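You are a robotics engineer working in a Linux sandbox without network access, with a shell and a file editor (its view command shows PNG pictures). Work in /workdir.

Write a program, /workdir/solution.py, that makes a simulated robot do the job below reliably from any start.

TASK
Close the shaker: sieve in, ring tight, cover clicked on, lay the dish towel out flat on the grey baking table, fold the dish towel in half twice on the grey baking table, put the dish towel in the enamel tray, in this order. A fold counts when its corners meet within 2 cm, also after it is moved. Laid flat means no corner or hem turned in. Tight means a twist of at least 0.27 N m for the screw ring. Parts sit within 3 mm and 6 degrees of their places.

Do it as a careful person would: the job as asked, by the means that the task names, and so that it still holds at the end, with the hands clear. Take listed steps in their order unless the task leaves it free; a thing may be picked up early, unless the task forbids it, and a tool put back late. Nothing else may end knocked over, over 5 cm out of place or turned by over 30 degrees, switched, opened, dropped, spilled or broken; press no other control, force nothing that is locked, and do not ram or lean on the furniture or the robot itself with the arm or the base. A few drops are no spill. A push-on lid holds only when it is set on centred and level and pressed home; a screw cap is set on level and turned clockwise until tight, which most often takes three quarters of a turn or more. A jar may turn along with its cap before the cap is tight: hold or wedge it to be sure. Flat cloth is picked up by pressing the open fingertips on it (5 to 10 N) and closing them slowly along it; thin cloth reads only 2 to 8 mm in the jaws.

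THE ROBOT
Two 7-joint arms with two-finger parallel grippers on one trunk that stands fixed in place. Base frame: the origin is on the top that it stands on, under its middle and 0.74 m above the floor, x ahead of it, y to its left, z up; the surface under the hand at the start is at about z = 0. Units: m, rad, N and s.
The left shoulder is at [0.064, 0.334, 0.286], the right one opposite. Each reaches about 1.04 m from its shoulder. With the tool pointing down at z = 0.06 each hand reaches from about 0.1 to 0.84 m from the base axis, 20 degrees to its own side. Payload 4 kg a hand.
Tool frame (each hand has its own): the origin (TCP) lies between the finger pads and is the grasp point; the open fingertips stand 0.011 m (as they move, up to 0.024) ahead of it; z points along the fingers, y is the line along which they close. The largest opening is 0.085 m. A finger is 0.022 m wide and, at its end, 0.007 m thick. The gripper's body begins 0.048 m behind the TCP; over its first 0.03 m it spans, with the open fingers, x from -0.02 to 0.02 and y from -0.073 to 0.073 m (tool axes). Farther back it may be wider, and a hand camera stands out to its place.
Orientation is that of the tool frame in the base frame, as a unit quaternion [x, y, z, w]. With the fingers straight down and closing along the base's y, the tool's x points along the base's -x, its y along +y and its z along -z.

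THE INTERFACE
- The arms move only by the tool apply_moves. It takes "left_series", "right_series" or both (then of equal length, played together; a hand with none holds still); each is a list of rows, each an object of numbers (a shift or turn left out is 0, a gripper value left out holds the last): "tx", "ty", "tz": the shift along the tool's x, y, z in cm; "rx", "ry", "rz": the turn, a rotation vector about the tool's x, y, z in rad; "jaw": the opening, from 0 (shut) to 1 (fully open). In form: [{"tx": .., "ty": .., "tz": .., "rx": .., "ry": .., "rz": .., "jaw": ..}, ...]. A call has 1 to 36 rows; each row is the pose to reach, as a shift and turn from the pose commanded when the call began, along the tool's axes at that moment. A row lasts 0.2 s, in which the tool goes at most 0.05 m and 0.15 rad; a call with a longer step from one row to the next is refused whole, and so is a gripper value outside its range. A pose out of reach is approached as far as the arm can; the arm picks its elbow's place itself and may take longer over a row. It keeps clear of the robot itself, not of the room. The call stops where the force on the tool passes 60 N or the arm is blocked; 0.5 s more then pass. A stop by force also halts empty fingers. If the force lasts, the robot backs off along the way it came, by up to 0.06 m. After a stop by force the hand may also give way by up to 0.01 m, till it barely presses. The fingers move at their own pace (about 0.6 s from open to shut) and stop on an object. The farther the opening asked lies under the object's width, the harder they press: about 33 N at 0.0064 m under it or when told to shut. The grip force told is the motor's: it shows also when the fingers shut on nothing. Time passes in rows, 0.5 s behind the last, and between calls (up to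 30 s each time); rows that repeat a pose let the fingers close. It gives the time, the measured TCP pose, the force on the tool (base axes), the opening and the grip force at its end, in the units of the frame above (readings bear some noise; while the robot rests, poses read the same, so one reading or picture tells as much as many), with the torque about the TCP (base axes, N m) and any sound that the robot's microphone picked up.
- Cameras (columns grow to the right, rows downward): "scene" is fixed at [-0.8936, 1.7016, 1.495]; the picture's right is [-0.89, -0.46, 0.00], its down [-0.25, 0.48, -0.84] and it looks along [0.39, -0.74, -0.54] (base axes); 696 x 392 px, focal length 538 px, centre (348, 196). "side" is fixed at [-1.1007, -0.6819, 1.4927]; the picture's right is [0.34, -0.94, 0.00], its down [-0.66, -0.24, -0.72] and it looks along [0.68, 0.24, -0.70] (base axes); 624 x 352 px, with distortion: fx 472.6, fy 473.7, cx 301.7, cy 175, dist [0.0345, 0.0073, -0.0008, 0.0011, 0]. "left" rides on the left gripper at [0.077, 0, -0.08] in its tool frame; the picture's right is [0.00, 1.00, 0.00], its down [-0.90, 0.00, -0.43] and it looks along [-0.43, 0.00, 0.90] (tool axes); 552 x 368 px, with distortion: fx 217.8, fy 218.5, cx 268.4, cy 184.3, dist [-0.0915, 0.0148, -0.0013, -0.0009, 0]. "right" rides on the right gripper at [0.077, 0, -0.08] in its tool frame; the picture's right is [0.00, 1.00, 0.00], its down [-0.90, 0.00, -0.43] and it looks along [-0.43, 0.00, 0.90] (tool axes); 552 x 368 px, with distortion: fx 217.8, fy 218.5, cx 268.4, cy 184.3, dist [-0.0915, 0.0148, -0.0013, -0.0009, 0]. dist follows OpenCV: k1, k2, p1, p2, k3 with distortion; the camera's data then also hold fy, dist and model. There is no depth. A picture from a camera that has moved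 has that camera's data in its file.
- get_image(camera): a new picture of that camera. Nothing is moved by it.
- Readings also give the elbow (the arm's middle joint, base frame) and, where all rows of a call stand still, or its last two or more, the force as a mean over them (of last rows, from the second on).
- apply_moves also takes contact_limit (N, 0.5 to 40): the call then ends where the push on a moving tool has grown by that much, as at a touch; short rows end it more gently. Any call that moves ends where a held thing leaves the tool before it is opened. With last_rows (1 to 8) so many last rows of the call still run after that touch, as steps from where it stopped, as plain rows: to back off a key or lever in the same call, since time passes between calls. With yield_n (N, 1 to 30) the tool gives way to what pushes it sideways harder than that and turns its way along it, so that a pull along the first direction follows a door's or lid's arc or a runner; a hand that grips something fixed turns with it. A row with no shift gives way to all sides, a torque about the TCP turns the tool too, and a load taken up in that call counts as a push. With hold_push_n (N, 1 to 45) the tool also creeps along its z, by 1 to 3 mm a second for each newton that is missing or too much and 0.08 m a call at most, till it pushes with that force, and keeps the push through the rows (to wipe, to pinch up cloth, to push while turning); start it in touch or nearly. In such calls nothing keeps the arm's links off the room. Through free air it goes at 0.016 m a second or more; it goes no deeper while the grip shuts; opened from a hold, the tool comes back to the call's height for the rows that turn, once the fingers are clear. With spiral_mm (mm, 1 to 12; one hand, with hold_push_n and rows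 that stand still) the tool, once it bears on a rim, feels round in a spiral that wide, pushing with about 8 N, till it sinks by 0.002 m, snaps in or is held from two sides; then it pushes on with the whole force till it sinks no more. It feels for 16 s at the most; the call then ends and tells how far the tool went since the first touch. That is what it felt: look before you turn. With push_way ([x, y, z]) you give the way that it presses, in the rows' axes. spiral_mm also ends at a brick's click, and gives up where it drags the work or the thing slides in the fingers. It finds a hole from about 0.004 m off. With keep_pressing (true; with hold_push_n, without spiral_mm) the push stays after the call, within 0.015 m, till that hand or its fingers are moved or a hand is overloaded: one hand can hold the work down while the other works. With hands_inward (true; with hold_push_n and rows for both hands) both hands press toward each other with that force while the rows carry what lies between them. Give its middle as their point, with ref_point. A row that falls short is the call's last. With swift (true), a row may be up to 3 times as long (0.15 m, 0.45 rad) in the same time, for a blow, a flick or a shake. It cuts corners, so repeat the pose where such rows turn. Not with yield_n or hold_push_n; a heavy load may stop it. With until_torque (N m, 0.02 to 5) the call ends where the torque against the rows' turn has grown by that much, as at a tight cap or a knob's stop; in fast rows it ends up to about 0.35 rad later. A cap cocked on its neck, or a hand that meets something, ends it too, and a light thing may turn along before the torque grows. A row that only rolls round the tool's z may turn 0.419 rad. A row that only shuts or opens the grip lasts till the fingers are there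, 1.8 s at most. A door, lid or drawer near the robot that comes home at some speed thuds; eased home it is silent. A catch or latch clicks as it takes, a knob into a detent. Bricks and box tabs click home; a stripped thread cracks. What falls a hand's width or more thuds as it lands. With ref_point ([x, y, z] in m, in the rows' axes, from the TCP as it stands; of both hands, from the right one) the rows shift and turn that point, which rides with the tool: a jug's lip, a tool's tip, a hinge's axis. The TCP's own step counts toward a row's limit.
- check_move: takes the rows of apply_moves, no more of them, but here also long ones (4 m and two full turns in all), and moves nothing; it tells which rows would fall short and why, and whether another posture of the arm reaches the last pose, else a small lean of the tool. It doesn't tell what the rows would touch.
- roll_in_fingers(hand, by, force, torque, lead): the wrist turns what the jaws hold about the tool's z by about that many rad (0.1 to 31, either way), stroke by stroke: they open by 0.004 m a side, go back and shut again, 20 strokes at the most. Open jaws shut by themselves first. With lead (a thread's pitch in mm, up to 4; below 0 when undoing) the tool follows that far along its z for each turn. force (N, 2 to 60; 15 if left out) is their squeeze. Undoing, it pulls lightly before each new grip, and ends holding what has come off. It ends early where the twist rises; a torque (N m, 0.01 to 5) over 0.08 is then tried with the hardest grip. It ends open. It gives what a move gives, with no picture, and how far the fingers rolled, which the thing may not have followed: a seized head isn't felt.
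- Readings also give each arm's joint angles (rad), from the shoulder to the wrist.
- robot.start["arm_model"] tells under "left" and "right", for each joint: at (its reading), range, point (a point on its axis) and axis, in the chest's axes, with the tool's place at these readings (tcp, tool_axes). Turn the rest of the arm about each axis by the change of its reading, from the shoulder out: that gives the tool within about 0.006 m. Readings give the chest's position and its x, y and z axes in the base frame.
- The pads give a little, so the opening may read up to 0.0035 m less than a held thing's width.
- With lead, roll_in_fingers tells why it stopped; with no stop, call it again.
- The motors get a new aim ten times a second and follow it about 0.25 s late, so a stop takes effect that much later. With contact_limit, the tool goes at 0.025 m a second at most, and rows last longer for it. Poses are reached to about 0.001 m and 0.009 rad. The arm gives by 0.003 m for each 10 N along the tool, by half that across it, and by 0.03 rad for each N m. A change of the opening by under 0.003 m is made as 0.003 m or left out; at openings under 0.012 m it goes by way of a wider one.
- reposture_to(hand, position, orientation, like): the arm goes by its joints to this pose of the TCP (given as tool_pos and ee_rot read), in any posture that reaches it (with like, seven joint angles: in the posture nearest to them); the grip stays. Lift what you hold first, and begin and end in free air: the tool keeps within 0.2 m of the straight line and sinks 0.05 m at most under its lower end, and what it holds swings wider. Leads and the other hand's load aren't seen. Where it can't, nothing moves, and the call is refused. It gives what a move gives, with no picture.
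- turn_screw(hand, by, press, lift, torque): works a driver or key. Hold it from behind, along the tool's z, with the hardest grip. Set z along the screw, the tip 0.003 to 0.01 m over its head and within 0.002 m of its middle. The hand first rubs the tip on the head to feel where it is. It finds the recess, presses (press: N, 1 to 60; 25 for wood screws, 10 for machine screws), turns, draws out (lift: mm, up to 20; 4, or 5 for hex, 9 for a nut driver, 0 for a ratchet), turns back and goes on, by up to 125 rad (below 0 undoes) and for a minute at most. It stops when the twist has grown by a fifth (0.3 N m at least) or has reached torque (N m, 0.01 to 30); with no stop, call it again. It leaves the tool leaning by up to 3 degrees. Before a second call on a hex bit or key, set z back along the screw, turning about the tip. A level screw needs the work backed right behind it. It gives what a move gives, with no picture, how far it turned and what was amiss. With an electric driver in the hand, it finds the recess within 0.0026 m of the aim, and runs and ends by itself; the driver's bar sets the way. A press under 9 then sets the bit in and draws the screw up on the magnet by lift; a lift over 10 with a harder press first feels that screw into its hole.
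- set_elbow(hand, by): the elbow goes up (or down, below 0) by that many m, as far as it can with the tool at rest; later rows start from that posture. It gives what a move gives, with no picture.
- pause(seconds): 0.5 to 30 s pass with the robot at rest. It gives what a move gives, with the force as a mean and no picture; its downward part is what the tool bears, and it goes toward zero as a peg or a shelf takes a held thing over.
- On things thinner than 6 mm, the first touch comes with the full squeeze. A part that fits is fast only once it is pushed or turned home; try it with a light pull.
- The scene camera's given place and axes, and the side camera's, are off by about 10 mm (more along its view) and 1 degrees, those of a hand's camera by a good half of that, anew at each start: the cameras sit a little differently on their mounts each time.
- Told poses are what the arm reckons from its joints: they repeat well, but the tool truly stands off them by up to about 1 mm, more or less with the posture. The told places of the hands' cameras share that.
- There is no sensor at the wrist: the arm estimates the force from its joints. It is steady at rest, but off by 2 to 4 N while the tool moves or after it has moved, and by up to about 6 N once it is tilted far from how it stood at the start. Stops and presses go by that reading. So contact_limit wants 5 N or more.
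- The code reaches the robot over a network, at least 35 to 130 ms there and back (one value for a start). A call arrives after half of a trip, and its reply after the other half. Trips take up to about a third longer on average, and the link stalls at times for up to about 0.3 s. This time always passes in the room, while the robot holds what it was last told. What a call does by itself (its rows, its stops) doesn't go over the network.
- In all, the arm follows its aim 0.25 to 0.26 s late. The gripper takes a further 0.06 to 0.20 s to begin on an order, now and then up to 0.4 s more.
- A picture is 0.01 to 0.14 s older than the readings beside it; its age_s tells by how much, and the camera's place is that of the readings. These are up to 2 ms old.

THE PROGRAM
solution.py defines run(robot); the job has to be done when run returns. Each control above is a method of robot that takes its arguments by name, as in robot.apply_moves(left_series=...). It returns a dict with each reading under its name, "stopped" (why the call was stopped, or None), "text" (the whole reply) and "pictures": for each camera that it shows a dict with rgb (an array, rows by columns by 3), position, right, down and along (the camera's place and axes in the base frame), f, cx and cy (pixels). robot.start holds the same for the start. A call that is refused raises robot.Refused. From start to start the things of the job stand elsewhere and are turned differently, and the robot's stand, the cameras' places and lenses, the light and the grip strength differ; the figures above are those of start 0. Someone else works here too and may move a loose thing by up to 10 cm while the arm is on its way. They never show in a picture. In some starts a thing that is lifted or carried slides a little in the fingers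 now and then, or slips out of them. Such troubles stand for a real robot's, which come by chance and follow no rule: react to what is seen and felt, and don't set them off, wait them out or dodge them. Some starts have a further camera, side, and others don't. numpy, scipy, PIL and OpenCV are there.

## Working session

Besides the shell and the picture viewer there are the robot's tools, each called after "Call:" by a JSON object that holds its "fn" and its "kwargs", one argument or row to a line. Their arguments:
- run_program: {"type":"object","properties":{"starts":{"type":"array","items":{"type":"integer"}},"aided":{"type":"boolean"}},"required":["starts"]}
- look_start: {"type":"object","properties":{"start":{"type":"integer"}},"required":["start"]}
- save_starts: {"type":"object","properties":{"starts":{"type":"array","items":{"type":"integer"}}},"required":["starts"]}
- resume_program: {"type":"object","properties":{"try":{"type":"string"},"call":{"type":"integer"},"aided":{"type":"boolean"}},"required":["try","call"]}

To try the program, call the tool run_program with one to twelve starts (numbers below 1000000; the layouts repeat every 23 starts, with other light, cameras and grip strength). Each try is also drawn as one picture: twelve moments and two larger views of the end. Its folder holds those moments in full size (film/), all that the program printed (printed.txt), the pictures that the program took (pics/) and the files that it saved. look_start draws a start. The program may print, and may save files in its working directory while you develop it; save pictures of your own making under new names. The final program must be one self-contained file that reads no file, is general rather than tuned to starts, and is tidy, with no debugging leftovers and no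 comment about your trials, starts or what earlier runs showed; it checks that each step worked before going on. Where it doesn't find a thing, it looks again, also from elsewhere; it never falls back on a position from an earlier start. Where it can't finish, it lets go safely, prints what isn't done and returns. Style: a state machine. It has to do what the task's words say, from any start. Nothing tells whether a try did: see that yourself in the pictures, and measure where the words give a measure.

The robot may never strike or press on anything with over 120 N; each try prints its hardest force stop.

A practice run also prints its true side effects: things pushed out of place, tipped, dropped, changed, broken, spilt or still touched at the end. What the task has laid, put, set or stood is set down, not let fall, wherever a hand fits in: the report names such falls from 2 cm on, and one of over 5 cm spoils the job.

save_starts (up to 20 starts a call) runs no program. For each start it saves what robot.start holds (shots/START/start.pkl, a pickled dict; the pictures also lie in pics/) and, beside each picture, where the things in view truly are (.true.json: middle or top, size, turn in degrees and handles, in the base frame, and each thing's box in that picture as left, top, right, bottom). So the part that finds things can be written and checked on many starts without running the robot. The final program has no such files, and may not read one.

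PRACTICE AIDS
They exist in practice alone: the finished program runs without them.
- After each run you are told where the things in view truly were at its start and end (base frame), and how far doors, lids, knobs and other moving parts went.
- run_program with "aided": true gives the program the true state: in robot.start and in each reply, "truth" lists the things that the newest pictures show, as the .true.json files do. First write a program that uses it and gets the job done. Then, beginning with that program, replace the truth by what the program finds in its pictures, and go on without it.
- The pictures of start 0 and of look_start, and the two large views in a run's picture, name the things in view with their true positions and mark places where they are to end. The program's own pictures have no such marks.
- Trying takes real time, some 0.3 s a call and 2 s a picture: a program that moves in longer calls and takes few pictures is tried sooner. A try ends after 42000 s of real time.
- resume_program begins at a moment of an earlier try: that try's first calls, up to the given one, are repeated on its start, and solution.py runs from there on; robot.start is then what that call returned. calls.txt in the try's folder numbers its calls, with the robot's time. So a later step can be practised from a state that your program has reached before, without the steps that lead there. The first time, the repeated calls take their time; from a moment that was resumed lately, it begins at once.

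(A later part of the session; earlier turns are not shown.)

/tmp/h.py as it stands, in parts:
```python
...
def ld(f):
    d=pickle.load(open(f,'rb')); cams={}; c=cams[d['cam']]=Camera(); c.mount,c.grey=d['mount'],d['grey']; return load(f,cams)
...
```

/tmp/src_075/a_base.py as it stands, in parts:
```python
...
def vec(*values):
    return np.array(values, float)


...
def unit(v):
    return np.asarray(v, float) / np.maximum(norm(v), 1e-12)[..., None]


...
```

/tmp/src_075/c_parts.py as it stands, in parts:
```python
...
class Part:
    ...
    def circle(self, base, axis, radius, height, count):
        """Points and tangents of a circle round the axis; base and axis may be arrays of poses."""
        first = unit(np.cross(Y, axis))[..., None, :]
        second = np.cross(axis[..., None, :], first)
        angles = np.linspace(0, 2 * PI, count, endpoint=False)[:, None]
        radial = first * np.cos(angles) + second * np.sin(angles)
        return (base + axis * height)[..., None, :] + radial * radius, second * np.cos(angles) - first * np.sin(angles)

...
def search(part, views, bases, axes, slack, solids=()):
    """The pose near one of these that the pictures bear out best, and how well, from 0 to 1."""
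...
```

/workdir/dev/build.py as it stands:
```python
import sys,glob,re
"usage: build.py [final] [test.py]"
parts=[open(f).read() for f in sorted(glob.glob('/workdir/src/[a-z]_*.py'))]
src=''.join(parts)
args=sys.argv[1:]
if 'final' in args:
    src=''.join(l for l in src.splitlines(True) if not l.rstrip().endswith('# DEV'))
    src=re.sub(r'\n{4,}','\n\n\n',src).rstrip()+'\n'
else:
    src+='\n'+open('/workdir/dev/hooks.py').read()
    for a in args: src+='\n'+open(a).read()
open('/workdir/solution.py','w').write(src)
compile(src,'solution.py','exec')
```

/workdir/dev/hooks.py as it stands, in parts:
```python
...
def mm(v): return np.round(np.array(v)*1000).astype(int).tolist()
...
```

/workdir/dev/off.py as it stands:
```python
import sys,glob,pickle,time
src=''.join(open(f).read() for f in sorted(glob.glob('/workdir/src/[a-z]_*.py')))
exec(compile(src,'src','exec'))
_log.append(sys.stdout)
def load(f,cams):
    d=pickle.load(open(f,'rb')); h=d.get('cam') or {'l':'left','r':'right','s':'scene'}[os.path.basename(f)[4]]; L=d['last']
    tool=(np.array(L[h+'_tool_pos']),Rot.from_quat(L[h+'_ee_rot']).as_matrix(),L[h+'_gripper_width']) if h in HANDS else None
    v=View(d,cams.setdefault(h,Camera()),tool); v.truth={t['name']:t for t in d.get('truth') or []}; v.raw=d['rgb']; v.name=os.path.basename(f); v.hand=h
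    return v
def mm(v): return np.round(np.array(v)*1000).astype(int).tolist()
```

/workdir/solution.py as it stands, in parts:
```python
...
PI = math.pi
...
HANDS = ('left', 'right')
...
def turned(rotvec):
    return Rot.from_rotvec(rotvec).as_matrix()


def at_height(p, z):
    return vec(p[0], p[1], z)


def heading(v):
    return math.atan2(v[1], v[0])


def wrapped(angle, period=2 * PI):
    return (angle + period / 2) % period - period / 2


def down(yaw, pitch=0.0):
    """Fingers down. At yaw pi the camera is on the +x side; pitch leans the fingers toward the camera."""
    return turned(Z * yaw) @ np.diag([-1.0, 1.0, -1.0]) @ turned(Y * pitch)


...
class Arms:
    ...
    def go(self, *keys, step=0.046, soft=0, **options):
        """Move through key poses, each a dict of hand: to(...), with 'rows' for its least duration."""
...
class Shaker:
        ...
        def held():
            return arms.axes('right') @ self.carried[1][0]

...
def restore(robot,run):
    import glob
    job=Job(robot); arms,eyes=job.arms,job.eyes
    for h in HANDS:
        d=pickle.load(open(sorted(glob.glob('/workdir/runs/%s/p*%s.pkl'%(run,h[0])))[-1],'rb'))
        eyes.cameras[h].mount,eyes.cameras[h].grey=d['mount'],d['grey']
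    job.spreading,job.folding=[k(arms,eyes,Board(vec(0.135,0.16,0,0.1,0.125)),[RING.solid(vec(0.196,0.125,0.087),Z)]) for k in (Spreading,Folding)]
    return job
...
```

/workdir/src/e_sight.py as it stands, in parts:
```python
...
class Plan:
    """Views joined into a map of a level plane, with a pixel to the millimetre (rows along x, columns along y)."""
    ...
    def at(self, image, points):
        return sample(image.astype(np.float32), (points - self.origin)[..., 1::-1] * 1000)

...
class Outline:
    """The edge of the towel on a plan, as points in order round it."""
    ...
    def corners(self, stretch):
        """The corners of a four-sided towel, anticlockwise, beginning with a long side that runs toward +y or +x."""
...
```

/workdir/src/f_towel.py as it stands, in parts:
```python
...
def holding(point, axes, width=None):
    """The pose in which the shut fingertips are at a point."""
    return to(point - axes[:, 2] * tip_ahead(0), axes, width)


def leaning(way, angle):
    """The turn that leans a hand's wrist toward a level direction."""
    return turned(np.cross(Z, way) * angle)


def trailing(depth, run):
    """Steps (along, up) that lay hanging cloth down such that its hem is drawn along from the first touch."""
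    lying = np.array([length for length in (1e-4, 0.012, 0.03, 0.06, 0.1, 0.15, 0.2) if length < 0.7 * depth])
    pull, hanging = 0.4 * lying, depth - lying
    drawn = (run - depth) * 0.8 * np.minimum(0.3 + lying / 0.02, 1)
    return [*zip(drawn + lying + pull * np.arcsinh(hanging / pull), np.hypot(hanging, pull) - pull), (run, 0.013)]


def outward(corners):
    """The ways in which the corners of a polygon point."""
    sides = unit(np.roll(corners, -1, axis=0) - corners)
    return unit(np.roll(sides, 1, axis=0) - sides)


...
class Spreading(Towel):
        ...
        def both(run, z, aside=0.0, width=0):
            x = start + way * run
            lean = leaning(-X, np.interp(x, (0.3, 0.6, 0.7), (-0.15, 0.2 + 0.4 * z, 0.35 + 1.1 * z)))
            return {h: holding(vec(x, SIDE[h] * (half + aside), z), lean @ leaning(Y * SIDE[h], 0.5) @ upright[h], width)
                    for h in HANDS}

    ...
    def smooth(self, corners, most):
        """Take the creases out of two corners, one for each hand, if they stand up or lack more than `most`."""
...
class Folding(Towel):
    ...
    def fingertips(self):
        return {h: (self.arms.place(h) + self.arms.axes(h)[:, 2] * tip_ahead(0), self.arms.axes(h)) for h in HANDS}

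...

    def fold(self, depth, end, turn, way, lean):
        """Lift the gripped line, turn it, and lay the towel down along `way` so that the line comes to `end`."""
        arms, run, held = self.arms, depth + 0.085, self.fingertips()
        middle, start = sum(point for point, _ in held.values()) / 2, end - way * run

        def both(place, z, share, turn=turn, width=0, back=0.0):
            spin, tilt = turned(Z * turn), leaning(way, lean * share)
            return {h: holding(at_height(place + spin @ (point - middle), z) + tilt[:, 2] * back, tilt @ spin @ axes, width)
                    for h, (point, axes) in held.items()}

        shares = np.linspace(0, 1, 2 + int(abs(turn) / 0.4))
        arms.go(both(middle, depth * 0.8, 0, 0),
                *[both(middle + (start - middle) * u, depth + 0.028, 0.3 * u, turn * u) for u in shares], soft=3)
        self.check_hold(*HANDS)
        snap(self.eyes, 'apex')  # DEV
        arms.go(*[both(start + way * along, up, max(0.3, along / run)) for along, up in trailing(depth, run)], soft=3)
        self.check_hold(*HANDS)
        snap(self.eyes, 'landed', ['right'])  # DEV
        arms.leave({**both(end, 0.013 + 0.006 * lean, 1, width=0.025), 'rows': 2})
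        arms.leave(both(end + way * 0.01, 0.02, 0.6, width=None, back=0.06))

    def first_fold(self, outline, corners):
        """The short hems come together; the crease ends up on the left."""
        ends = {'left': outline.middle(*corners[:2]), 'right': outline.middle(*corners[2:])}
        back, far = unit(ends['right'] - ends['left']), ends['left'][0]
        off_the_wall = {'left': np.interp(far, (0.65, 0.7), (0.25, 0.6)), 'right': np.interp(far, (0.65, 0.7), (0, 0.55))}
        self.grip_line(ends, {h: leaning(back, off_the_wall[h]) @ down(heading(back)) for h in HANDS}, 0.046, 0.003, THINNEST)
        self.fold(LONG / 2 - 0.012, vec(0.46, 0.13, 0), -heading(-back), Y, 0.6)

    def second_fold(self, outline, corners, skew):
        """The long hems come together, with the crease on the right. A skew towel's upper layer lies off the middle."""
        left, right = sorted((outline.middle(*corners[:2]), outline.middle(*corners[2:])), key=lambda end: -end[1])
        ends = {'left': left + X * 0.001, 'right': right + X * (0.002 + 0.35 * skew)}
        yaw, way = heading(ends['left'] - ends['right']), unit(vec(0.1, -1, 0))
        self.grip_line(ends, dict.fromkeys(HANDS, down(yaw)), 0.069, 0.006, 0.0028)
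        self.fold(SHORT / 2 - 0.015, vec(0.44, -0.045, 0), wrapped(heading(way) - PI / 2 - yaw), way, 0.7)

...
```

View /tmp/m.png

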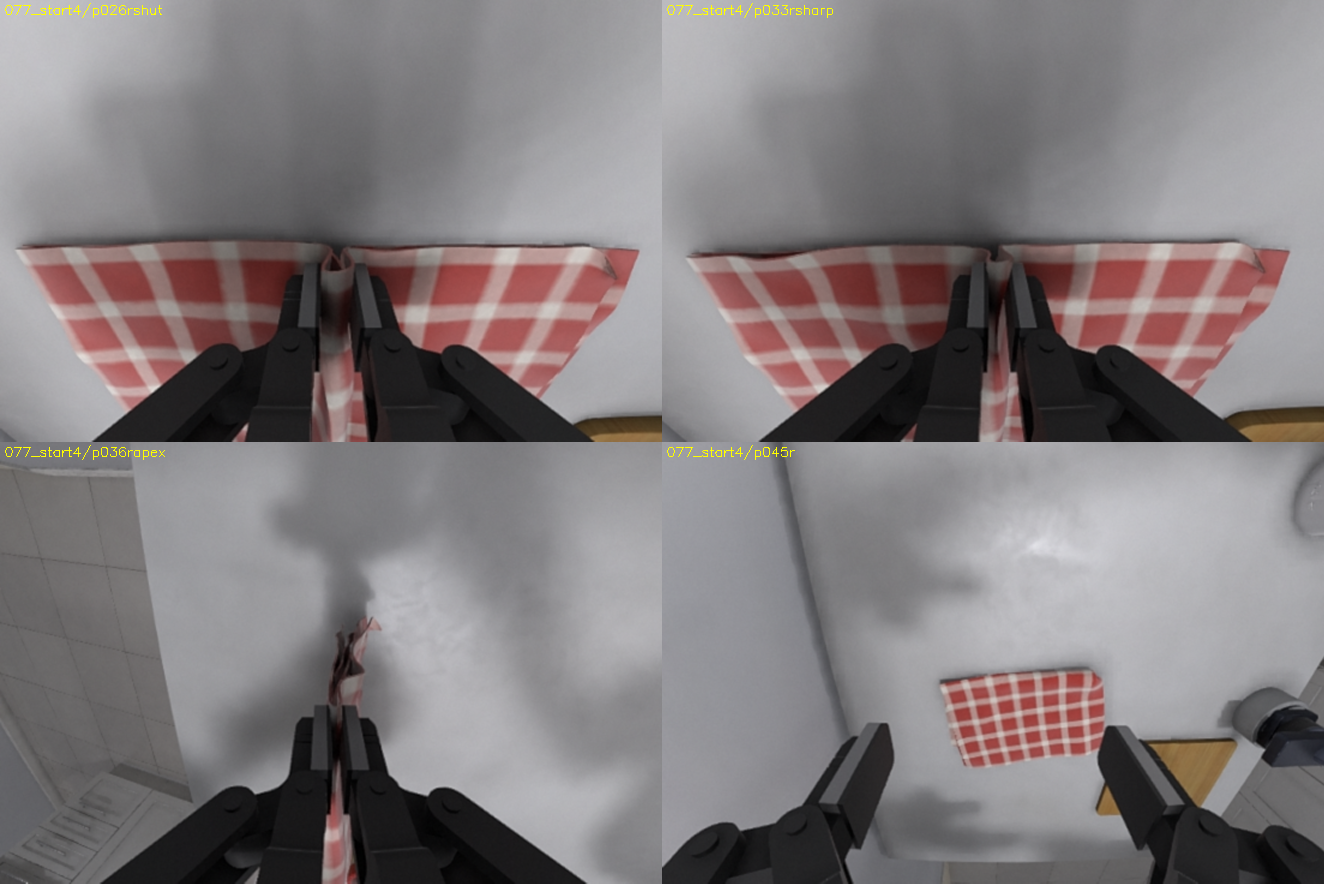

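```bash
cd /workdir && cat /tmp/h.py; cat src/b_view.py | sed -n 1,160p
```

```text
exec(open('/workdir/dev/off.py').read())
def ld(f):
    d=pickle.load(open(f,'rb')); cams={}; c=cams[d['cam']]=Camera(); c.mount,c.grey=d['mount'],d['grey']; return load(f,cams)
if __name__=='__main__':
  for f,part,off in (('067_start8/p053r',SIEVE,(-0.0113,0,0.0324)),('067_start8/p057r',SIEVE,(-0.0113,0,0.0324)),('067_start8/p062r',SIEVE,(-0.0113,0,0.0324)),('067_start4/p139r',SIEVE,(-0.0112,0,0.0323)),('067_start9/p033r',SIEVE,(-0.0112,0,0.0323)),('067_start4/p160r',RING,(-0.0081,0,0.0214)),('067_start9/p105r',COVER,(-0.0078,0,0.0241))):
    v=ld(f'runs/{f}.pkl'); p,R,w=v.tool; axis=R@vec(0.4259,0,-0.9048); b0=p+R@np.array(off)
    print(f,'w',w,'assumed',np.round(b0,4),'true',v.truth.get({'sieve':'sieve top','ring':'screw ring','cover':'dust cover'}[part.name],{}).get('centre'),v.truth.get({'sieve':'sieve top','ring':'screw ring','cover':'dust cover'}[part.name],{}).get('tilt'))
    for dz in (0,0.003,0.006,0.009):
        for reaches,slack in (((6,3,2,1.5),(0.01,0.02)),((3,2,1.5),(0.01,0.1))):
            b,a,s=part.fit(b0-Z*dz,axis,[v],(),reaches,slack); print('   ',dz,np.round((b-b0)*1000,1),np.round(a,2),round(s,2),end='')
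        print()

# ---------------------------------------------------------------- pictures

class Camera:
    """What is learnt about a camera: its offset from the told pose (own axes) and how it renders grey."""

    def __init__(self):
        self.mount, self.grey = np.zeros(6), None


class View:
    """One picture, with its geometry and its colours relative to the grey table."""

    def __init__(self, picture, camera, tool=None, load=None):
        self.camera, self.tool, self.load = camera, tool, load
        self.told = np.array(picture['position'], float)
        self.told_axes = Rot.from_matrix(np.column_stack([picture[k] for k in ('right', 'down', 'along')])).as_matrix()
        self.focal = vec(picture['f'], picture.get('fy', picture['f']))
        self.centre = vec(picture['cx'], picture['cy'])
        self.dist = np.array(picture.get('dist', np.zeros(5)), float)
        rgb = picture['rgb'].astype(np.float32)
        level = rgb.mean(axis=2)
        bright = (level >= np.median(level)) & (rgb.max(axis=2) < 250)
        if camera.grey is None:
            camera.grey = np.median(rgb[bright] / level[bright, None], axis=0)
        self.rgb = rgb / (camera.grey * np.median(level[bright])).astype(np.float32)
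        red, green, blue = cv2.split(cv2.GaussianBlur(self.rgb, (0, 0), 0.6))
        self.level = (red + green + blue) / 3
        self.redness = np.log((red + 0.06) / (green + 0.06))
        self.yellowness = np.log((green + 0.06) / (blue + 0.06))
        self.colour = cv2.merge([self.level, 1.5 * (red - green), 1.5 * (green - blue)])

    @property
    def place(self):
        return self.told + self.told_axes @ self.camera.mount[:3]

    @property
    def axes(self):
        return self.told_axes @ turned(self.camera.mount[3:])

    def project(self, points):
        local = (points - self.place) @ self.axes
        flat = local[..., :2] / np.maximum(local[..., 2:], 1e-3)
        x, y = np.moveaxis(flat / np.maximum(norm(flat) / 2, 1)[..., None], -1, 0)
        k1, k2, p1, p2, k3 = self.dist
        r2 = x * x + y * y
        scale = 1 + r2 * (k1 + r2 * (k2 + r2 * k3))
        return np.stack([x * scale + 2 * p1 * x * y + p2 * (r2 + 2 * x * x),
                         y * scale + 2 * p2 * x * y + p1 * (r2 + 2 * y * y)], axis=-1) * self.focal + self.centre

    def rays(self, pixels):
        matrix = np.array([[self.focal[0], 0, self.centre[0]], [0, self.focal[1], self.centre[1]], [0, 0, 1]])
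        flat = cv2.undistortPoints(np.array(pixels, float).reshape(-1, 1, 2), matrix, self.dist).reshape(-1, 2)
        return unit(np.c_[flat, np.ones(len(flat))] @ self.axes.T)

    def on_plane(self, pixels, height):
        rays = self.rays(pixels)
        return self.place + rays * ((height - self.place[2]) / np.minimum(rays[:, 2:], -1e-3))

    def clear(self, solids=(), margin=3):
        """1 where the picture is hidden neither by the hand's fingers and load nor by the hull of one of the solids."""
        mask = np.ones(self.level.shape, np.uint8)
        solids = list(solids)
        if self.tool is not None:
            position, axes, width = self.tool
            tip, half = tip_ahead(width), width / 2
            sections = [(0.011, half, half + 0.008, tip), (0.011, half, half + 0.012, tip - 0.036),
                        (0.019, half - 0.006, half + 0.03, tip - 0.042), (0.02, 0, 0.075, -0.055)]
            solids += [] if self.load is None else [position + self.load @ axes.T]
            for side in (-1, 1):
                rims = [[(x * s, y * side, z) for s in (-1, 1) for y in (inner, outer)] for x, inner, outer, z in sections]
                solids += [position + np.array(a + b) @ axes.T for a, b in zip(rims, rims[1:])]
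        for solid in solids:
            cv2.fillConvexPoly(mask, cv2.convexHull(np.round(self.project(solid)).astype(np.int32)), 0)
        return cv2.erode(mask, np.ones((2 * margin + 1,) * 2), borderValue=0).astype(np.float32)


def sample(image, pixels):
    """Values of an image at an array of pixel positions of any shape; 0 outside."""
    flat = pixels.reshape(-1, 2).astype(np.float32)
    grid = np.resize(flat, (-(-len(flat) // 1024), 1024, 2))
    values = cv2.remap(image, grid[..., 0], grid[..., 1], cv2.INTER_LINEAR)
    return values.reshape(-1, *image.shape[2:])[:len(flat)].reshape(pixels.shape[:-1] + image.shape[2:])


def blobs(mask, least=1):
    """The connected parts of a mask, largest first."""
    _, labels, stats, _ = cv2.connectedComponentsWithStats(mask.astype(np.uint8))
    return [labels == i + 1 for i in np.argsort(-stats[1:, cv2.CC_STAT_AREA]) if stats[i + 1, cv2.CC_STAT_AREA] >= least]


def pixels_of(mask):
    return np.argwhere(mask)[:, ::-1].astype(float)


def edge_normals(view, points, along):
    """Pixels of points on a curve, and the curve's normals in the picture (to the right of `along`, seen from above)."""
    pixels = view.project(points)
    tangent = unit(view.project(points + along * 0.0005) - pixels)
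    return pixels, np.stack([-tangent[..., 1], tangent[..., 0]], axis=-1)


def nearest_edges(image, pixels, normals, reach):
    """Offset along each normal to the best edge within reach, and its contrast. In a
    one-channel image only edges count that fall along the normal."""
    steps = np.arange(-reach - 1, reach + 1.01, 0.25)
    profile = sample(image, pixels[:, None] + steps[:, None] * normals[:, None])
    fall = profile[:, :-6] - profile[:, 6:]
    contrast, steps = norm(fall) if fall.ndim == 3 else fall, steps[3:-3]
    peak = np.pad((contrast[:, 1:-1] >= contrast[:, :-2]) & (contrast[:, 1:-1] > contrast[:, 2:]), ((0, 0), (1, 1)))
    best = np.argmax(peak * contrast * np.exp(-(steps / reach) ** 2), axis=1).clip(1, len(steps) - 2)
    before, top, after = (contrast[np.arange(len(best)), best + i] for i in (-1, 0, 1))
    shift = np.clip((before - after) / np.minimum(2 * (before - 2 * top + after), -1e-6), -0.5, 0.5)
    return steps[best] + 0.25 * shift, top * peak[np.arange(len(best)), best]


def fit_outline(guess, outline, sights, reaches, prior, faint=0.05):
    """Fit a model's outline to the edges in pictures.

    outline(values, view) gives points, tangents and which of them show; sights are (view, image, clear mask);
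    prior(values) gives further residuals. Returns the values and the share of the outline found in place."""
    values = np.array(guess, float)
    for reach in reaches:
        found, shown = [], 0
        for view, image, clear in sights:
            points, along, shows = outline(values, view)
            pixels, normals = edge_normals(view, points, along)
            offset, contrast = nearest_edges(image, pixels, normals, reach)
            shows = shows & (sample(clear, pixels) > 0.9)
            weight = np.sqrt(np.clip(contrast / (3 * faint), 0, 1)) * (contrast > faint) * shows
            found.append((view, pixels + normals * offset[:, None], normals, weight))
            shown += shows.sum()

        def misses(v):
            return np.concatenate([((view.project(outline(v, view)[0]) - edge) * normals).sum(axis=1) * weight
                                   for view, edge, normals, weight in found])

        scale = 0.25 * reach
        values = least_squares(lambda v: np.r_[np.arcsinh(misses(v) / scale) * scale, prior(v)], values,
                               x_scale=0.01, max_nfev=12).x
    weights = np.concatenate([f[3] for f in found])
    return values, ((np.abs(misses(values)) < 0.8 * weights) & (weights > 0)).sum() / max(shown, 12)


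class Eyes:
    """Takes pictures with the hand cameras."""

    def __init__(self, arms):
        self.arms, self.cameras = arms, {h: Camera() for h in HANDS}

    def look(self, hand, load=None):
        """A new view; load is the outline of what the hand holds, as points in the tool's frame."""
        picture = self.arms.call('get_image', camera=hand)['pictures'][hand]
        keep(self.arms, hand, picture, self.cameras[hand])  # DEV
        return View(picture, self.cameras[hand], (self.arms.place(hand), self.arms.axes(hand), self.arms.width(hand)), load)

    def look_from(self, hand, position, axes, load=None):
        self.arms.travel(hand, position, axes, OPEN if load is None else None)
        return self.look(hand, load)
```

```bash
cd /workdir && cat dev/off.py | head -30; cat > /tmp/sym.py <<'E'
import re,glob,sys
src=open('/tmp/h.py').read().split("if __name__")[0]; exec(src)
cases=[]
for run in ('060_start6','064_start6','068_start8','068_start9','075_start4','077_start4'):
    L=open(f'runs/{run}/log.txt').read().split('\n'); pics=[]
    for i,l in enumerate(L):
        m=re.match(r'\d+ pic (\w+)',l)
        if m: pics.append(m.group(1))
        if re.search(r'w0.06[89].*w0.06[89]',l):
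            nx=next(k for k in L[i+1:] if ' apply ' in k)
            if not re.search('w0.06[89]',nx):
                P=[np.array(eval(a)) for a in re.findall(r'[lr] (\[[^\]]*\])',l)]; Q=[np.array(eval(a)) for a in re.findall(r'[lr] (\[[^\]]*\])',nx)]
                cases.append((run,pics[-2:],P,Q,re.findall(r'w(0\.\d+)',nx)))
ims=[]
for run,pics,P,Q,w in cases:
    try: views=[ld(f'runs/{run}/{p}.pkl') for p in pics]
    except Exception as e: print(run,e); continue
    plan=Plan(views,vec(0.45,0.02,0),(0.2,0.16),(),0.003)
    out=[]
    for p,q,wi,s in zip(P,Q,w,(-1,1)):
        xs=np.arange(-0.14,0.1401,0.001); ys=np.arange(-0.006,0.025,0.002)*s
        along=unit((P[0]-P[1])*[1,1,0]); acr=np.cross(along,Z)
        prof=plan.at(plan.dye,p+xs[:,None,None]*acr+ys[None,:,None]*along).mean(axis=1)
        sc=[np.corrcoef(prof[140+k:140+k+110],prof[140+k:140+k-110:-1])[0,1] for k in range(-20,21)]
        k=int(np.argmax(sc))-20
        out.append('hand-mid %+d (shut %+.1f) c %.2f w %s'%(-k,-k+(q[0]-p[0])*1000,max(sc),wi))
    print(run,' | '.join(out))
    im=np.clip(255-plan.dye*250,0,255).astype(np.uint8); im=cv2.cvtColor(im,cv2.COLOR_GRAY2BGR)
    for p in P:
        c=((p-plan.origin)*1000).astype(int); cv2.circle(im,(int(c[1]),int(c[0])),2,(0,0,255),-1)
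    ims.append(im[::-1,::-1])
while len(ims)%4: ims.append(ims[0]*0)
cv2.imwrite('/tmp/m.png',np.vstack([np.hstack(ims[i:i+4]) for i in range(0,len(ims),4)]))
E
python3 /tmp/sym.py
```

```text
import sys,glob,pickle,time
src=''.join(open(f).read() for f in sorted(glob.glob('/workdir/src/[a-z]_*.py')))
exec(compile(src,'src','exec'))
_log.append(sys.stdout)
def load(f,cams):
    d=pickle.load(open(f,'rb')); h=d.get('cam') or {'l':'left','r':'right','s':'scene'}[os.path.basename(f)[4]]; L=d['last']
    tool=(np.array(L[h+'_tool_pos']),Rot.from_quat(L[h+'_ee_rot']).as_matrix(),L[h+'_gripper_width']) if h in HANDS else None
    v=View(d,cams.setdefault(h,Camera()),tool); v.truth={t['name']:t for t in d.get('truth') or []}; v.raw=d['rgb']; v.name=os.path.basename(f); v.hand=h
    return v
def mm(v): return np.round(np.array(v)*1000).astype(int).tolist()
060_start6 hand-mid +12 (shut +12.8) c 1.00 w 0.0041 | hand-mid -4 (shut -3.0) c 0.98 w 0.0044
064_start6 hand-mid +12 (shut +13.6) c 1.00 w 0.0041 | hand-mid -4 (shut -3.7) c 0.99 w 0.0044
068_start8 hand-mid -20 (shut -18.1) c 0.99 w 0.0039 | hand-mid -14 (shut -13.8) c 0.99 w 0.0120
068_start8 hand-mid +7 (shut +8.7) c 0.97 w 0.0036 | hand-mid +9 (shut +9.8) c 0.98 w 0.0120
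068_start9 hand-mid -11 (shut -10.9) c 1.00 w 0.0104 | hand-mid +6 (shut +5.6) c 0.99 w 0.0044
075_start4 hand-mid -11 (shut -9.3) c 0.99 w 0.0099 | hand-mid -14 (shut -13.5) c 0.99 w 0.0125
077_start4 hand-mid -12 (shut -12.5) c 1.00 w 0.0040 | hand-mid +15 (shut +15.4) c 0.99 w 0.0120
```

View /tmp/m.png

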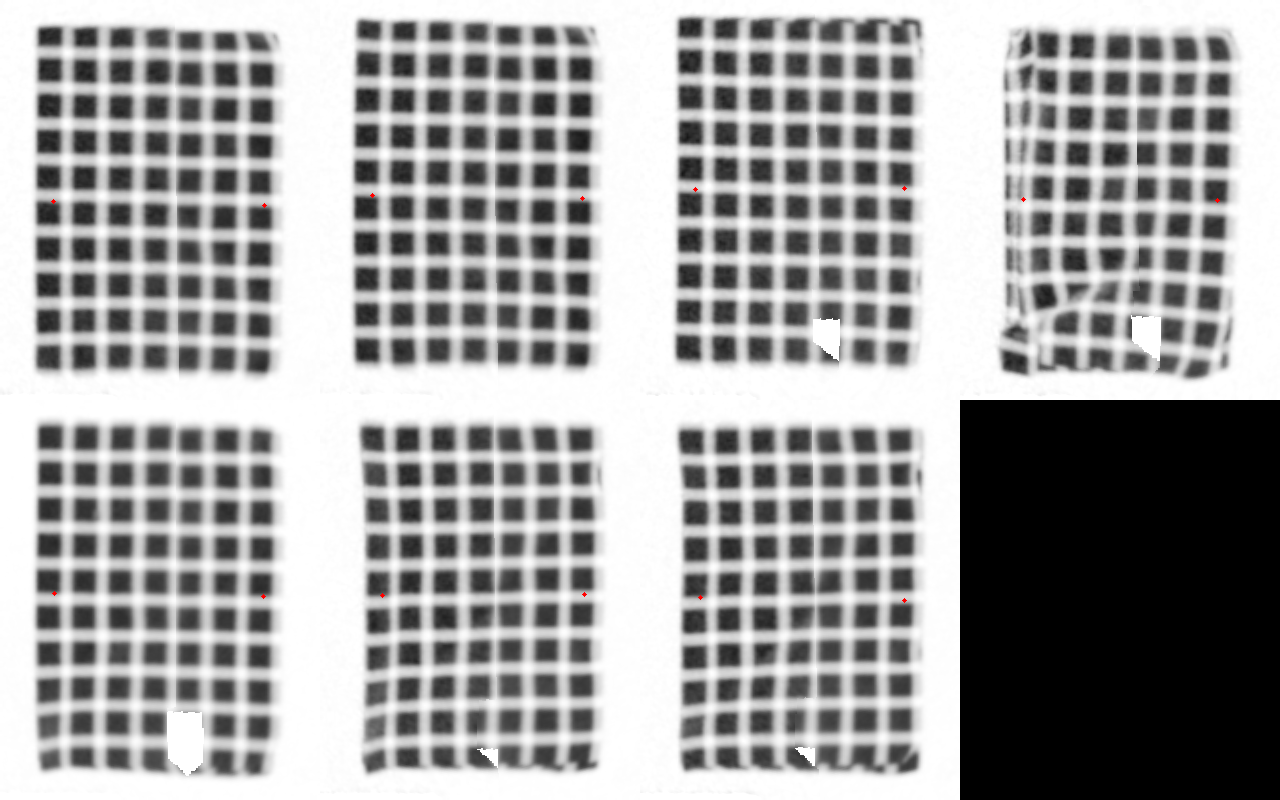

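```bash
cd /workdir && for d in runs/0[2-6]*; do x=$(grep -h -E "grip_line\(|def second_fold|def fold_again" $d/solution.py 2>/dev/null | grep -v "def grip_line" | sed 's/^ *//' | cut -c1-40,95-200 | tr '\n' '|' | cut -c1-220); [ -n "$x" ] && echo "$(basename $d): $x"; done | awk -F: '{k=$2; if(k!=p) print; p=k}' | head -20; echo; for d in runs/0[3-5]*; do grep -v " pic " $d/log.txt 2>/dev/null | awk -v d=$(basename $d) '/GAPS survey/{s=$0} / apply /{p=$0} /GAPS (shut|pinch)/{ if (s ~ / 0\.(4[5-9]|5[0-5])$/ && (s ~ /01:[0-9] / || s ~ /01:[12][0-9] /)) {print d, substr(s,13,110); print "    " substr(p,1,150); print "    " substr($0,1,120)}}'; done | head -60
```

```text
057_start3: self.grip_line(ends, {h: leaning(back, o 0.046, 0.003, (0.001, 0.006))|def second_fold(self, outline, corners):|self.grip_line(ends, dict.fromkeys(HANDS|def second_fold(self):|

058_start6 (275 38 3) (276 40 1) (619 40 2) (613 32 23) 01:3 32:23 03:338 12:343 02:344 13:337 0.51
    89 apply t=472.5(54) l [0.4516, 0.2557, 0.0258] F[-1.1, -3.4, 10.7] w0.0052 g28 r [0.4509, 0.0488, 0.0267] F[0.6, 0.3, 9.4] w0.0044 g42
    GAPS shut (313 38 3) (313 41 1) (586 43 1) (581 39 23) 01:3 32:22 03:268 12:273 02:273 13:268 0.4
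```

```bash
cd /workdir && for d in runs/0[3-5]*; do grep -v " pic " $d/log.txt 2>/dev/null | awk -v d=$(basename $d) '/GAPS/{s=$0} / apply /{ if ($0 ~ /F\[[^]]*, ([6-9]|1[0-3])\.[0-9]\] w0.0[01].*F\[[^]]*, ([6-9]|1[0-3])\.[0-9]\] w0.0[01]/ && (s ~ /01:[0-9] / || s ~ /01:[12][0-9] / || s ~ /03:[0-9] / || s ~ /03:[12][0-9] /)) {print d, substr(s,1,120); print "    " substr(p,1,150); print "    " substr($0,1,150); k=1} p=$0} k&&/GAPS/{print "    " substr($0,1,120); k=0}'; done | head -70; grep -n "second_fold" -A12 runs/057_start3/solution.py | grep -E "grip_line|ends"
```

```text
038_start0 GAPS before2 (624 -21 1) (616 -12 1) (275 -7 3) (295 -30 1) 01:12 32:30 03:329 12:341 02:349 13:321 0.5
    18 apply t=121.2(6) l [0.441, -0.034, 0.0215] F[0.1, -0.4, -0.1] w0.0664 r [0.4379, -0.2267, 0.0218] F[-0.5, -0.2, 0.6] w0.0659
    21 apply t=125.8(41) l [0.4415, -0.0364, 0.027] F[-2.1, 0.6, 11.4] w0.0120 r [0.4395, -0.2259, 0.0261] F[0.9, -1.2, 10.6] w0.0120
    GAPS after2 (604 -21 1) (590 -10 1) (301 -11 2) (321 -35 1) 01:17 32:31 03:283 12:289 02:303 13:270 0.42
039_start0 GAPS before2 (624 -21 1) (616 -12 1) (274 -7 4) (294 -30 1) 01:12 32:30 03:330 12:342 02:350 13:322 0.51
    2 apply t=120.9(5) l [0.4469, -0.0309, 0.0257] F[-0.3, 0.7, 0.5] w0.0472 g0 r [0.4452, -0.2329, 0.0247] F[-1.0, 0.9, 0.7] w0.0467 g0
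    5 apply t=124.6(32) l [0.4478, -0.0319, 0.0267] F[-1.4, 0.5, 10.8] w0.0024 g32 r [0.4471, -0.2323, 0.026] F[0.3, 0.0, 8.6] w0.0045 g32
    GAPS after2 (616 -25 1) (598 -13 2) (296 -6 4) (308 -33 1) 01:21 32:29 03:308 12:302 02:320 13:290 0.46
043_start0 GAPS top1 (630 -5 2) (624 4 1) (280 13 1) (291 7 12) 01:10 32:16 03:339 12:344 02:350 13:333 0.5
    15 apply t=125.0(3) l [0.4652, 0.2326, 0.0187] F[-0.6, 1.2, 0.1] w0.0800 g0 r [0.4582, 0.024, 0.0184] F[-0.8, 0.0, 2.1] w0.0803 g0
    16 apply t=129.6(29) l [0.4661, 0.2325, 0.0263] F[-0.3, 0.5, 9.6] w0.0035 g33 r [0.4595, 0.0252, 0.0263] F[-1.0, 0.5, 10.1] w0.0040 g32
    GAPS after2 (593 -7 2) (590 2 1) (320 5 1) (332 4 13) 01:9 32:17 03:261 12:270 02:273 13:258 0.41
058_start6 GAPS survey (275 38 3) (276 40 1) (619 40 2) (613 32 23) 01:3 32:23 03:338 12:343 02:344 13:337 0.51
    88 apply t=468.2(4) l [0.4529, 0.2557, 0.0183] F[0.2, -1.8, 2.3] w0.0799 g0 r [0.4503, 0.0459, 0.0181] F[0.4, -0.2, 0.1] w0.0799 g0
    89 apply t=472.5(54) l [0.4516, 0.2557, 0.0258] F[-1.1, -3.4, 10.7] w0.0052 g28 r [0.4509, 0.0488, 0.0267] F[0.6, 0.3, 9.4] w0.0044 g42
    GAPS shut (313 38 3) (313 41 1) (586 43 1) (581 39 23) 01:3 32:22 03:268 12:273 02:273 13:268 0.4
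1575-        """The long hems come together; the crease ends up on the right."""
1576-        ends = dict(zip(HANDS, sorted((outline.middle(*corners[:2]), outline.middle(*corners[2:])), key=lambda end: -end[1])))
1577-        yaw, way = heading(ends['left'] - ends['right']), unit(vec(0.1, -1, 0))
1578-        self.grip_line(ends, dict.fromkeys(HANDS, down(yaw)), 0.08, 0.006, (0.0028, 0.009))
```

```bash
cd /workdir && cat > /tmp/edge.py <<'E'
src=open('/tmp/h.py').read().split("if __name__")[0]; exec(src)
import matplotlib; matplotlib.use('Agg')
E
python3 -c "import matplotlib" 2>&1; cat > /tmp/edge.py <<'E'
src=open('/tmp/h.py').read().split("if __name__")[0]; exec(src)
say=lambda *a:None
for run,pics in (('075_start4',('p057l','p058r')),('064_start6',None),('068_start9',None)):
    if pics is None:
        import re
        L=open(f'runs/{run}/log.txt').read().split('STATE first fold')[0]; pics=re.findall(r'pic (\w+)',L)[-2:]
    views=[ld(f'runs/{run}/{p}.pkl') for p in pics]
    o=Outline(Plan(views,vec(0.48,0,0),(0.25,0.38),(),0.002)); c=o.corners((0.06,0.28)); T=np.array(views[1].truth['dish towel']['own_corners'])
    print(run,mm(c[:,:2]),mm(T))
    for i in range(4):
        a,b=c[i],c[(i+1)%4]; al=unit(b-a); out=np.cross(al,Z)
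        s=np.linspace(0.2,0.8,200)
        # straighten on the outline
        base=a+s[:,None]*(b-a); P=o.points; 
        off=np.array([((P-p)@out)[(np.abs((P-p)@al)<0.02)&(np.abs((P-p)@out)<0.02)].max() for p in base])
        d=np.arange(-14,15,2)*0.001
        prof=o.plan.at(o.plan.dye,base[:,None]+(off[:,None]+d)[...,None]*out).mean(axis=0)
        lev=o.plan.at(o.plan.level,base[:,None]+(off[:,None]+d)[...,None]*out).mean(axis=0)
        print('  side',i,'dye',np.round(prof*100).astype(int).tolist(),'\n         lev',np.round(lev*100).astype(int).tolist())
E
python3 /tmp/edge.py
```

```text
Traceback (most recent call last):
  File "<string>", line 1, in <module>
    import matplotlib
ModuleNotFoundError: No module named 'matplotlib'
075_start4 [[684, -245], [681, 244], [337, 238], [351, -242]] [[689, -239, 1], [678, 246, 12], [338, 245, 1], [351, -243, 4]]
  side 0 dye [55, 54, 51, 43, 30, 19, 12, 7, 4, 1, 1, 0, 0, 0, 0] 
         lev [59, 59, 59, 62, 71, 80, 84, 85, 85, 85, 85, 85, 84, 84, 83]
  side 1 dye [63, 63, 63, 63, 63, 62, 53, 29, 9, 2, 0, 0, 0, 0, 0] 
         lev [59, 58, 58, 57, 56, 55, 55, 66, 80, 83, 84, 85, 86, 85, 85]
  side 2 dye [56, 58, 58, 58, 56, 52, 39, 21, 8, 2, 0, 0, 0, 0, 0] 
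         lev [77, 77, 77, 77, 77, 77, 83, 100, 116, 120, 120, 120, 121, 121, 121]
  side 3 dye [64, 62, 50, 29, 17, 13, 11, 8, 3, 1, 1, 0, 0, 0, 0] 
         lev [54, 54, 57, 71, 81, 82, 80, 79, 80, 81, 84, 87, 89, 90, 90]
064_start6 [[300, -252], [643, -263], [651, -62], [315, -46]] [[300, -250, 2], [317, 239, 1], [659, 228, 4], [639, -262, 17]]
  side 0 dye [44, 34, 22, 14, 12, 12, 12, 7, 2, 1, 0, 0, 0, 0, 0] 
         lev [72, 79, 90, 97, 95, 84, 65, 60, 75, 87, 93, 98, 100, 101, 101]
  side 1 dye [36, 36, 35, 33, 30, 24, 15, 8, 3, 1, 0, 0, 0, 0, 0] 
         lev [77, 76, 76, 77, 77, 79, 84, 89, 91, 91, 91, 90, 90, 90, 89]Traceback (most recent call last):
  File "/tmp/edge.py", line 15, in <module>
    off=np.array([((P-p)@out)[(np.abs((P-p)@al)<0.02)&(np.abs((P-p)@out)<0.02)].max() for p in base])
                  ~~~~~~~~~~~~~~~~~~~~~~~~~~~~~~~~~~~~~~~~~~~~~~~~~~~~~~~~~~~~~~~~~^^
    return umr_maximum(a, axis, None, out, keepdims, initial, where)
ValueError: zero-size array to reduction operation maximum which has no identity
```

```bash
cd /workdir && for r in 068_start8 068_start9; do grep -v " pic " runs/$r/log.txt | grep -A6 "FAILED second fold" | grep -E "GAPS|RECT|FAILED" | cut -c1-170; done; grep -E "towed|INSIDE" -A1 runs/0[56]*/log.txt | grep -E "GAPS|INSIDE" | cut -c1-190; grep -E "RECT" runs/06[04]_start6/log.txt | tail -4 | cut -c1-190
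```

```text
FAILED second fold the fingers did not get the right layers
GAPS survey (305 -91 10) (309 -87 8) (615 -92 1) (602 -92 13) 01:6 32:17 03:297 12:306 02:310 13:293 0.43
RECT [[303, -89], [617, -93], [598, 148], [324, 150]] sides [314, 243, 274, 240] bulge 12 skew 1 blunt [7, 4, 2, 2]
FAILED second fold the fingers did not get the right layers
GAPS survey (597 -90 22) (614 -82 1) (286 -78 1) (284 -67 1) 01:28 32:11 03:314 12:328 02:311 13:330 0.44
RECT [[279, -80], [613, -92], [598, 140], [306, 151]] sides [334, 233, 292, 233] bulge 22 skew 3 blunt [11, 10, 5, 6]
FAILED second fold the fingers did not get the right layers
GAPS survey (596 -101 2) (598 -95 1) (286 -89 1) (307 -96 9) 01:6 32:23 03:289 12:312 02:310 13:291 0.46
RECT [[285, -91], [599, -97], [607, 142], [298, 144]] sides [314, 239, 308, 236] bulge 7 skew 12 blunt [6, 5, 2, 4]
runs/060_start6/log.txt:GAPS towed (251 -594 9) (238 -588 5) (226 -582 11) (227 -587 26) 01:14 32:15 03:30 12:14 02:27 13:23 0.24
runs/060_start6/log.txt:INSIDE -0.0019 True
runs/064_start6/log.txt:GAPS towed (244 -580 7) (241 -573 7) (225 -566 10) (225 -576 25) 01:7 32:18 03:26 12:17 02:23 13:24 0.25
runs/064_start6/log.txt:INSIDE -0.0035 True
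runs/065_start6/log.txt:INSIDE -0.0033 True
runs/066_start6/log.txt:INSIDE -0.0271 True
runs/064_start6/log.txt:RECT [[641, -262], [664, 228], [322, 235], [306, -250]] sides [491, 342, 485, 336] bulge 6 skew 7 blunt [0, 5, 1, 3]
runs/064_start6/log.txt:RECT [[277, -99], [622, -101], [628, 142], [281, 145]] sides [345, 243, 347, 244] bulge 8 skew 5 blunt [9, 6, 0, 3]
runs/064_start6/log.txt:RECT [[322, -85], [562, -61], [550, 105], [306, 84]] sides [241, 166, 245, 169] bulge 5 skew 3 blunt [7, 5, 5, 1]
runs/064_start6/log.txt:RECT [[43, -787], [278, -735], [240, -563], [0, -637]] sides [241, 176, 252, 156] bulge 7 skew 4 blunt [18, 8, 14, 0]
```

```bash
cd /workdir && grep -v " pic " runs/058_start6/log.txt | grep -A14 "^89 " | grep -E "GAPS|RECT|apply" | cut -c1-170; echo; grep -v " pic " runs/043_start0/log.txt | grep -A14 "^16 " | cut -c1-170; echo;  grep -v " pic " runs/039_start0/log.txt | grep -A14 "^5 " | cut -c1-170; for r in 065 066; do echo; grep -v " pic " runs/${r}_start6/log.txt | grep -E "GAPS" | cut -c1-150; done
```

```text
89 apply t=472.5(54) l [0.4516, 0.2557, 0.0258] F[-1.1, -3.4, 10.7] w0.0052 g28 r [0.4509, 0.0488, 0.0267] F[0.6, 0.3, 9.4] w0.0044 g42
GAPS shut (313 38 3) (313 41 1) (586 43 1) (581 39 23) 01:3 32:22 03:268 12:273 02:273 13:268 0.4
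92 apply t=477.8(70) l [0.3151, 0.1762, 0.2023] F[0.8, -2.2, 2.5] w0.0037 g42 r [0.5204, 0.197, 0.1969] F[-0.2, -0.3, -1.1] w0.0044 g41
GAPS apex (532 191 36) (526 197 34) (503 196 37) (501 232 48) 01:8 32:37 03:52 12:23 02:29 13:45 0.08
94 apply t=481.7(58) l [0.3393, -0.0709, 0.0313] F[0.2, -1.7, 1.5] w0.0037 g42 r [0.5443, -0.0493, 0.0306] F[-0.6, 0.5, -0.3] w0.0044 g42
GAPS landed (544 92 4) (536 102 2) (516 102 6) (517 95 27) 01:12 32:22 03:35 12:20 02:29 13:32 0.25
96 apply t=482.9(14) l [0.3386, -0.0713, 0.035] F[0.2, -0.3, 0.7] w0.0248 g0 r [0.5436, -0.0496, 0.0346] F[0.3, -1.0, -1.7] w0.0255 g0
97 apply t=484.5(15) l [0.3426, -0.1002, 0.097] F[-1.2, -2.1, 2.2] w0.0248 g0 r [0.5485, -0.0788, 0.0967] F[1.0, 1.3, -1.7] w0.0255 g0
98 apply t=489.3(13) l [0.4898, 0.1792, 0.2802] F[2.4, -4.0, 1.1] w0.0851 g0 r [0.2018, -0.6305, 0.3103] F[1.1, 1.2, 0.6] w0.0851 g0
100 apply t=494.4(12) l [0.4898, 0.1804, 0.2805] F[2.4, -2.1, 2.7] w0.0851 g0 r [0.4912, -0.1825, 0.2779] F[0.8, 2.5, -1.1] w0.0851 g0
GAPS survey (543 92 4) (536 103 2) (515 102 6) (517 96 25) 01:13 32:20 03:33 12:21 02:29 13:30 0.27
RECT [[323, -101], [556, -63], [545, 103], [282, 65]] sides [236, 167, 266, 171] bulge 6 skew 1 blunt [2, 1, 11, 24]

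16 apply t=129.6(29) l [0.4661, 0.2325, 0.0263] F[-0.3, 0.5, 9.6] w0.0035 g33 r [0.4595, 0.0252, 0.0263] F[-1.0, 0.5, 10.1] w0.0040 g32
GAPS after2 (593 -7 2) (590 2 1) (320 5 1) (332 4 13) 01:9 32:17 03:261 12:270 02:273 13:258 0.41
18 apply t=134.0(32) l [0.3569, 0.1719, 0.2002] F[0.3, 0.9, 0.2] w0.0035 g32 r [0.5578, 0.1361, 0.1976] F[-0.6, 0.8, -0.8] w0.0040 g33
GAPS apex2 (589 145 37) (578 141 36) (586 138 34) (572 106 50) 01:11 32:38 03:44 12:8 02:8 13:38 0.07
20 apply t=137.0(23) l [0.3151, -0.0589, 0.0306] F[-1.1, 1.9, 1.2] w0.0032 g33 r [0.5182, -0.0938, 0.0315] F[-1.6, 1.2, 1.0] w0.0040 g33
GAPS end2 (572 52 3) (565 54 3) (572 54 1) (547 20 1) 01:7 32:42 03:40 12:7 02:2 13:38 0.25
22 apply t=138.0(5) l [0.315, -0.0579, 0.0349] F[-0.1, 1.1, 1.2] w0.0256 g0 r [0.5202, -0.0934, 0.035] F[-2.5, 0.7, 0.8] w0.0248 g0
23 apply t=139.0(3) l [0.3058, -0.1087, 0.0807] F[0.1, 1.2, 1.2] w0.0253 g0 r [0.5098, -0.1436, 0.0817] F[-3.4, 1.3, -0.3] w0.0248 g0
24 apply t=141.8(3) l [0.3605, 0.1504, 0.2005] F[-0.2, 1.0, -0.2] w0.0851 g0 r [0.4816, -0.2001, 0.1601] F[-0.5, 0.6, 0.6] w0.0851 g0
GAPS top2 (571 53 3) (565 54 3) (572 54 1) (547 20 1) 01:6 32:42 03:40 12:7 02:2 13:38 0.26

5 apply t=124.6(32) l [0.4478, -0.0319, 0.0267] F[-1.4, 0.5, 10.8] w0.0024 g32 r [0.4471, -0.2323, 0.026] F[0.3, 0.0, 8.6] w0.0045 g32
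GAPS after2 (616 -25 1) (598 -13 2) (296 -6 4) (308 -33 1) 01:21 32:29 03:308 12:302 02:320 13:290 0.46
8 apply t=127.1(15) l [0.2883, -0.0179, 0.1985] F[-0.1, 0.3, 0.4] w0.0024 g32 r [0.2906, -0.2208, 0.2011] F[1.5, 0.6, 0.3] w0.0045 g32
GAPS apex2 (361 -62 1) (299 -6 21) (267 8 29) (305 -94 1) 01:85 32:112 03:64 12:35 02:120 13:90 0.12
FAILED fell

GAPS tow (386 -311 2) (380 -305 2) (377 -299 3) (373 -310 23) 01:8 32:23 03:24 12:6 02:15 13:22 0.21
GAPS tow (316 -406 2) (311 -399 1) (307 -392 3) (302 -402 23) 01:8 32:22 03:25 12:8 02:16 13:23 0.21
GAPS tow (281 -445 1) (274 -439 1) (270 -433 1) (267 -435 12) 01:9 32:11 03:20 12:7 02:16 13:13 0.21
GAPS tow (219 -501 5) (212 -500 18) (204 -501 32) (205 -517 38) 01:14 32:17 03:39 12:16 02:30 13:27 0.19
GAPS tow (193 -540 6) (185 -537 6) (175 -531 10) (174 -543 29) 01:8 32:22 03:29 12:12 02:20 13:26 0.25
GAPS survey (194 -540 6) (186 -537 6) (176 -530 10) (175 -543 29) 01:8 32:23 03:29 12:12 02:20 13:26 0.26

GAPS tow (231 -556 6) (223 -550 6) (214 -542 9) (207 -554 27) 01:10 32:22 03:31 12:12 02:22 13:26 0.25
GAPS survey (232 -556 6) (224 -550 6) (214 -541 9) (208 -554 28) 01:10 32:23 03:32 12:13 02:23 13:27 0.26
```

```bash
cd /workdir && python3 - <<'E'
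f='src/f_towel.py'
s=open(f).read()
def sub(a,b):
    global s
    assert a in s,a; s=s.replace(a,b,1)
sub("def trailing(depth, run):","def trailing(depth, run, lowest=0.013):")
sub("(run, 0.013)]","(run, lowest)]")
sub("def fold(self, depth, end, turn, way, lean):","def fold(self, depth, end, turn, way, leans, lowest):")
sub('''            spin, tilt = turned(Z * turn), leaning(way, lean * share)
            return {h: holding(at_height(place + spin @ (point - middle), z) + tilt[:, 2] * back, tilt @ spin @ axes, width)
                    for h, (point, axes) in held.items()}
''','''            spin, tilts = turned(Z * turn), {h: leaning(way, lean * share) for h, lean in zip(HANDS, leans)}
            return {h: holding(at_height(place + spin @ (point - middle), z) + tilts[h][:, 2] * back, tilts[h] @ spin @ axes, width)
                    for h, (point, axes) in held.items()}
''')
sub('''        arms.go(*[both(start + way * along, up, max(0.3, along / run)) for along, up in trailing(depth, run)], soft=3)
''','''        steps = trailing(depth, run - 0.015, lowest) + [(run, lowest)]
        arms.go(*[both(start + way * along, up, np.clip(along / (run - 0.015), 0.3, 1)) for along, up in steps], soft=3)
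''')
sub("arms, run, held = self.arms, depth + 0.085, self.fingertips()","arms, run, held = self.arms, depth + 0.1, self.fingertips()")
sub("both(end, 0.013 + 0.006 * lean, 1, width=0.025)","both(end, 0.018, 1, width=0.025)")
sub("vec(0.46, 0.13, 0), -heading(-back), Y, 0.6)","vec(0.46, 0.13, 0), -heading(-back), Y, (0.6, 0.6), 0.013)")
sub("down(yaw)), 0.069, 0.006, 0.0028)","down(yaw)), 0.078, 0.006, 0.0028)")
sub("vec(0.44, -0.045, 0), wrapped(heading(way) - PI / 2 - yaw), way, 0.7)","vec(0.44, -0.06, 0), wrapped(heading(way) - PI / 2 - yaw), way, (0.7, 0.9), 0.009)")
open(f,'w').write(s)
E
cat > dev/t.py <<'E'
def run(robot):
    job=restore(robot,'068_start4'); job.until=620; job.stop=('inspect corners',); job.run('inspect')
    job.spreading.smooth([('right',(job.corners[3],outward(job.corners)[3]))],0.0125)
    job.flaws=np.zeros(4,bool); job.stop=('untangle','spread','inspect'); job.run('inspect corners')
E
python3 dev/build.py dev/t.py && python3 -c "import ast;ast.parse(open('solution.py').read())"
```

```text
(no output)
```

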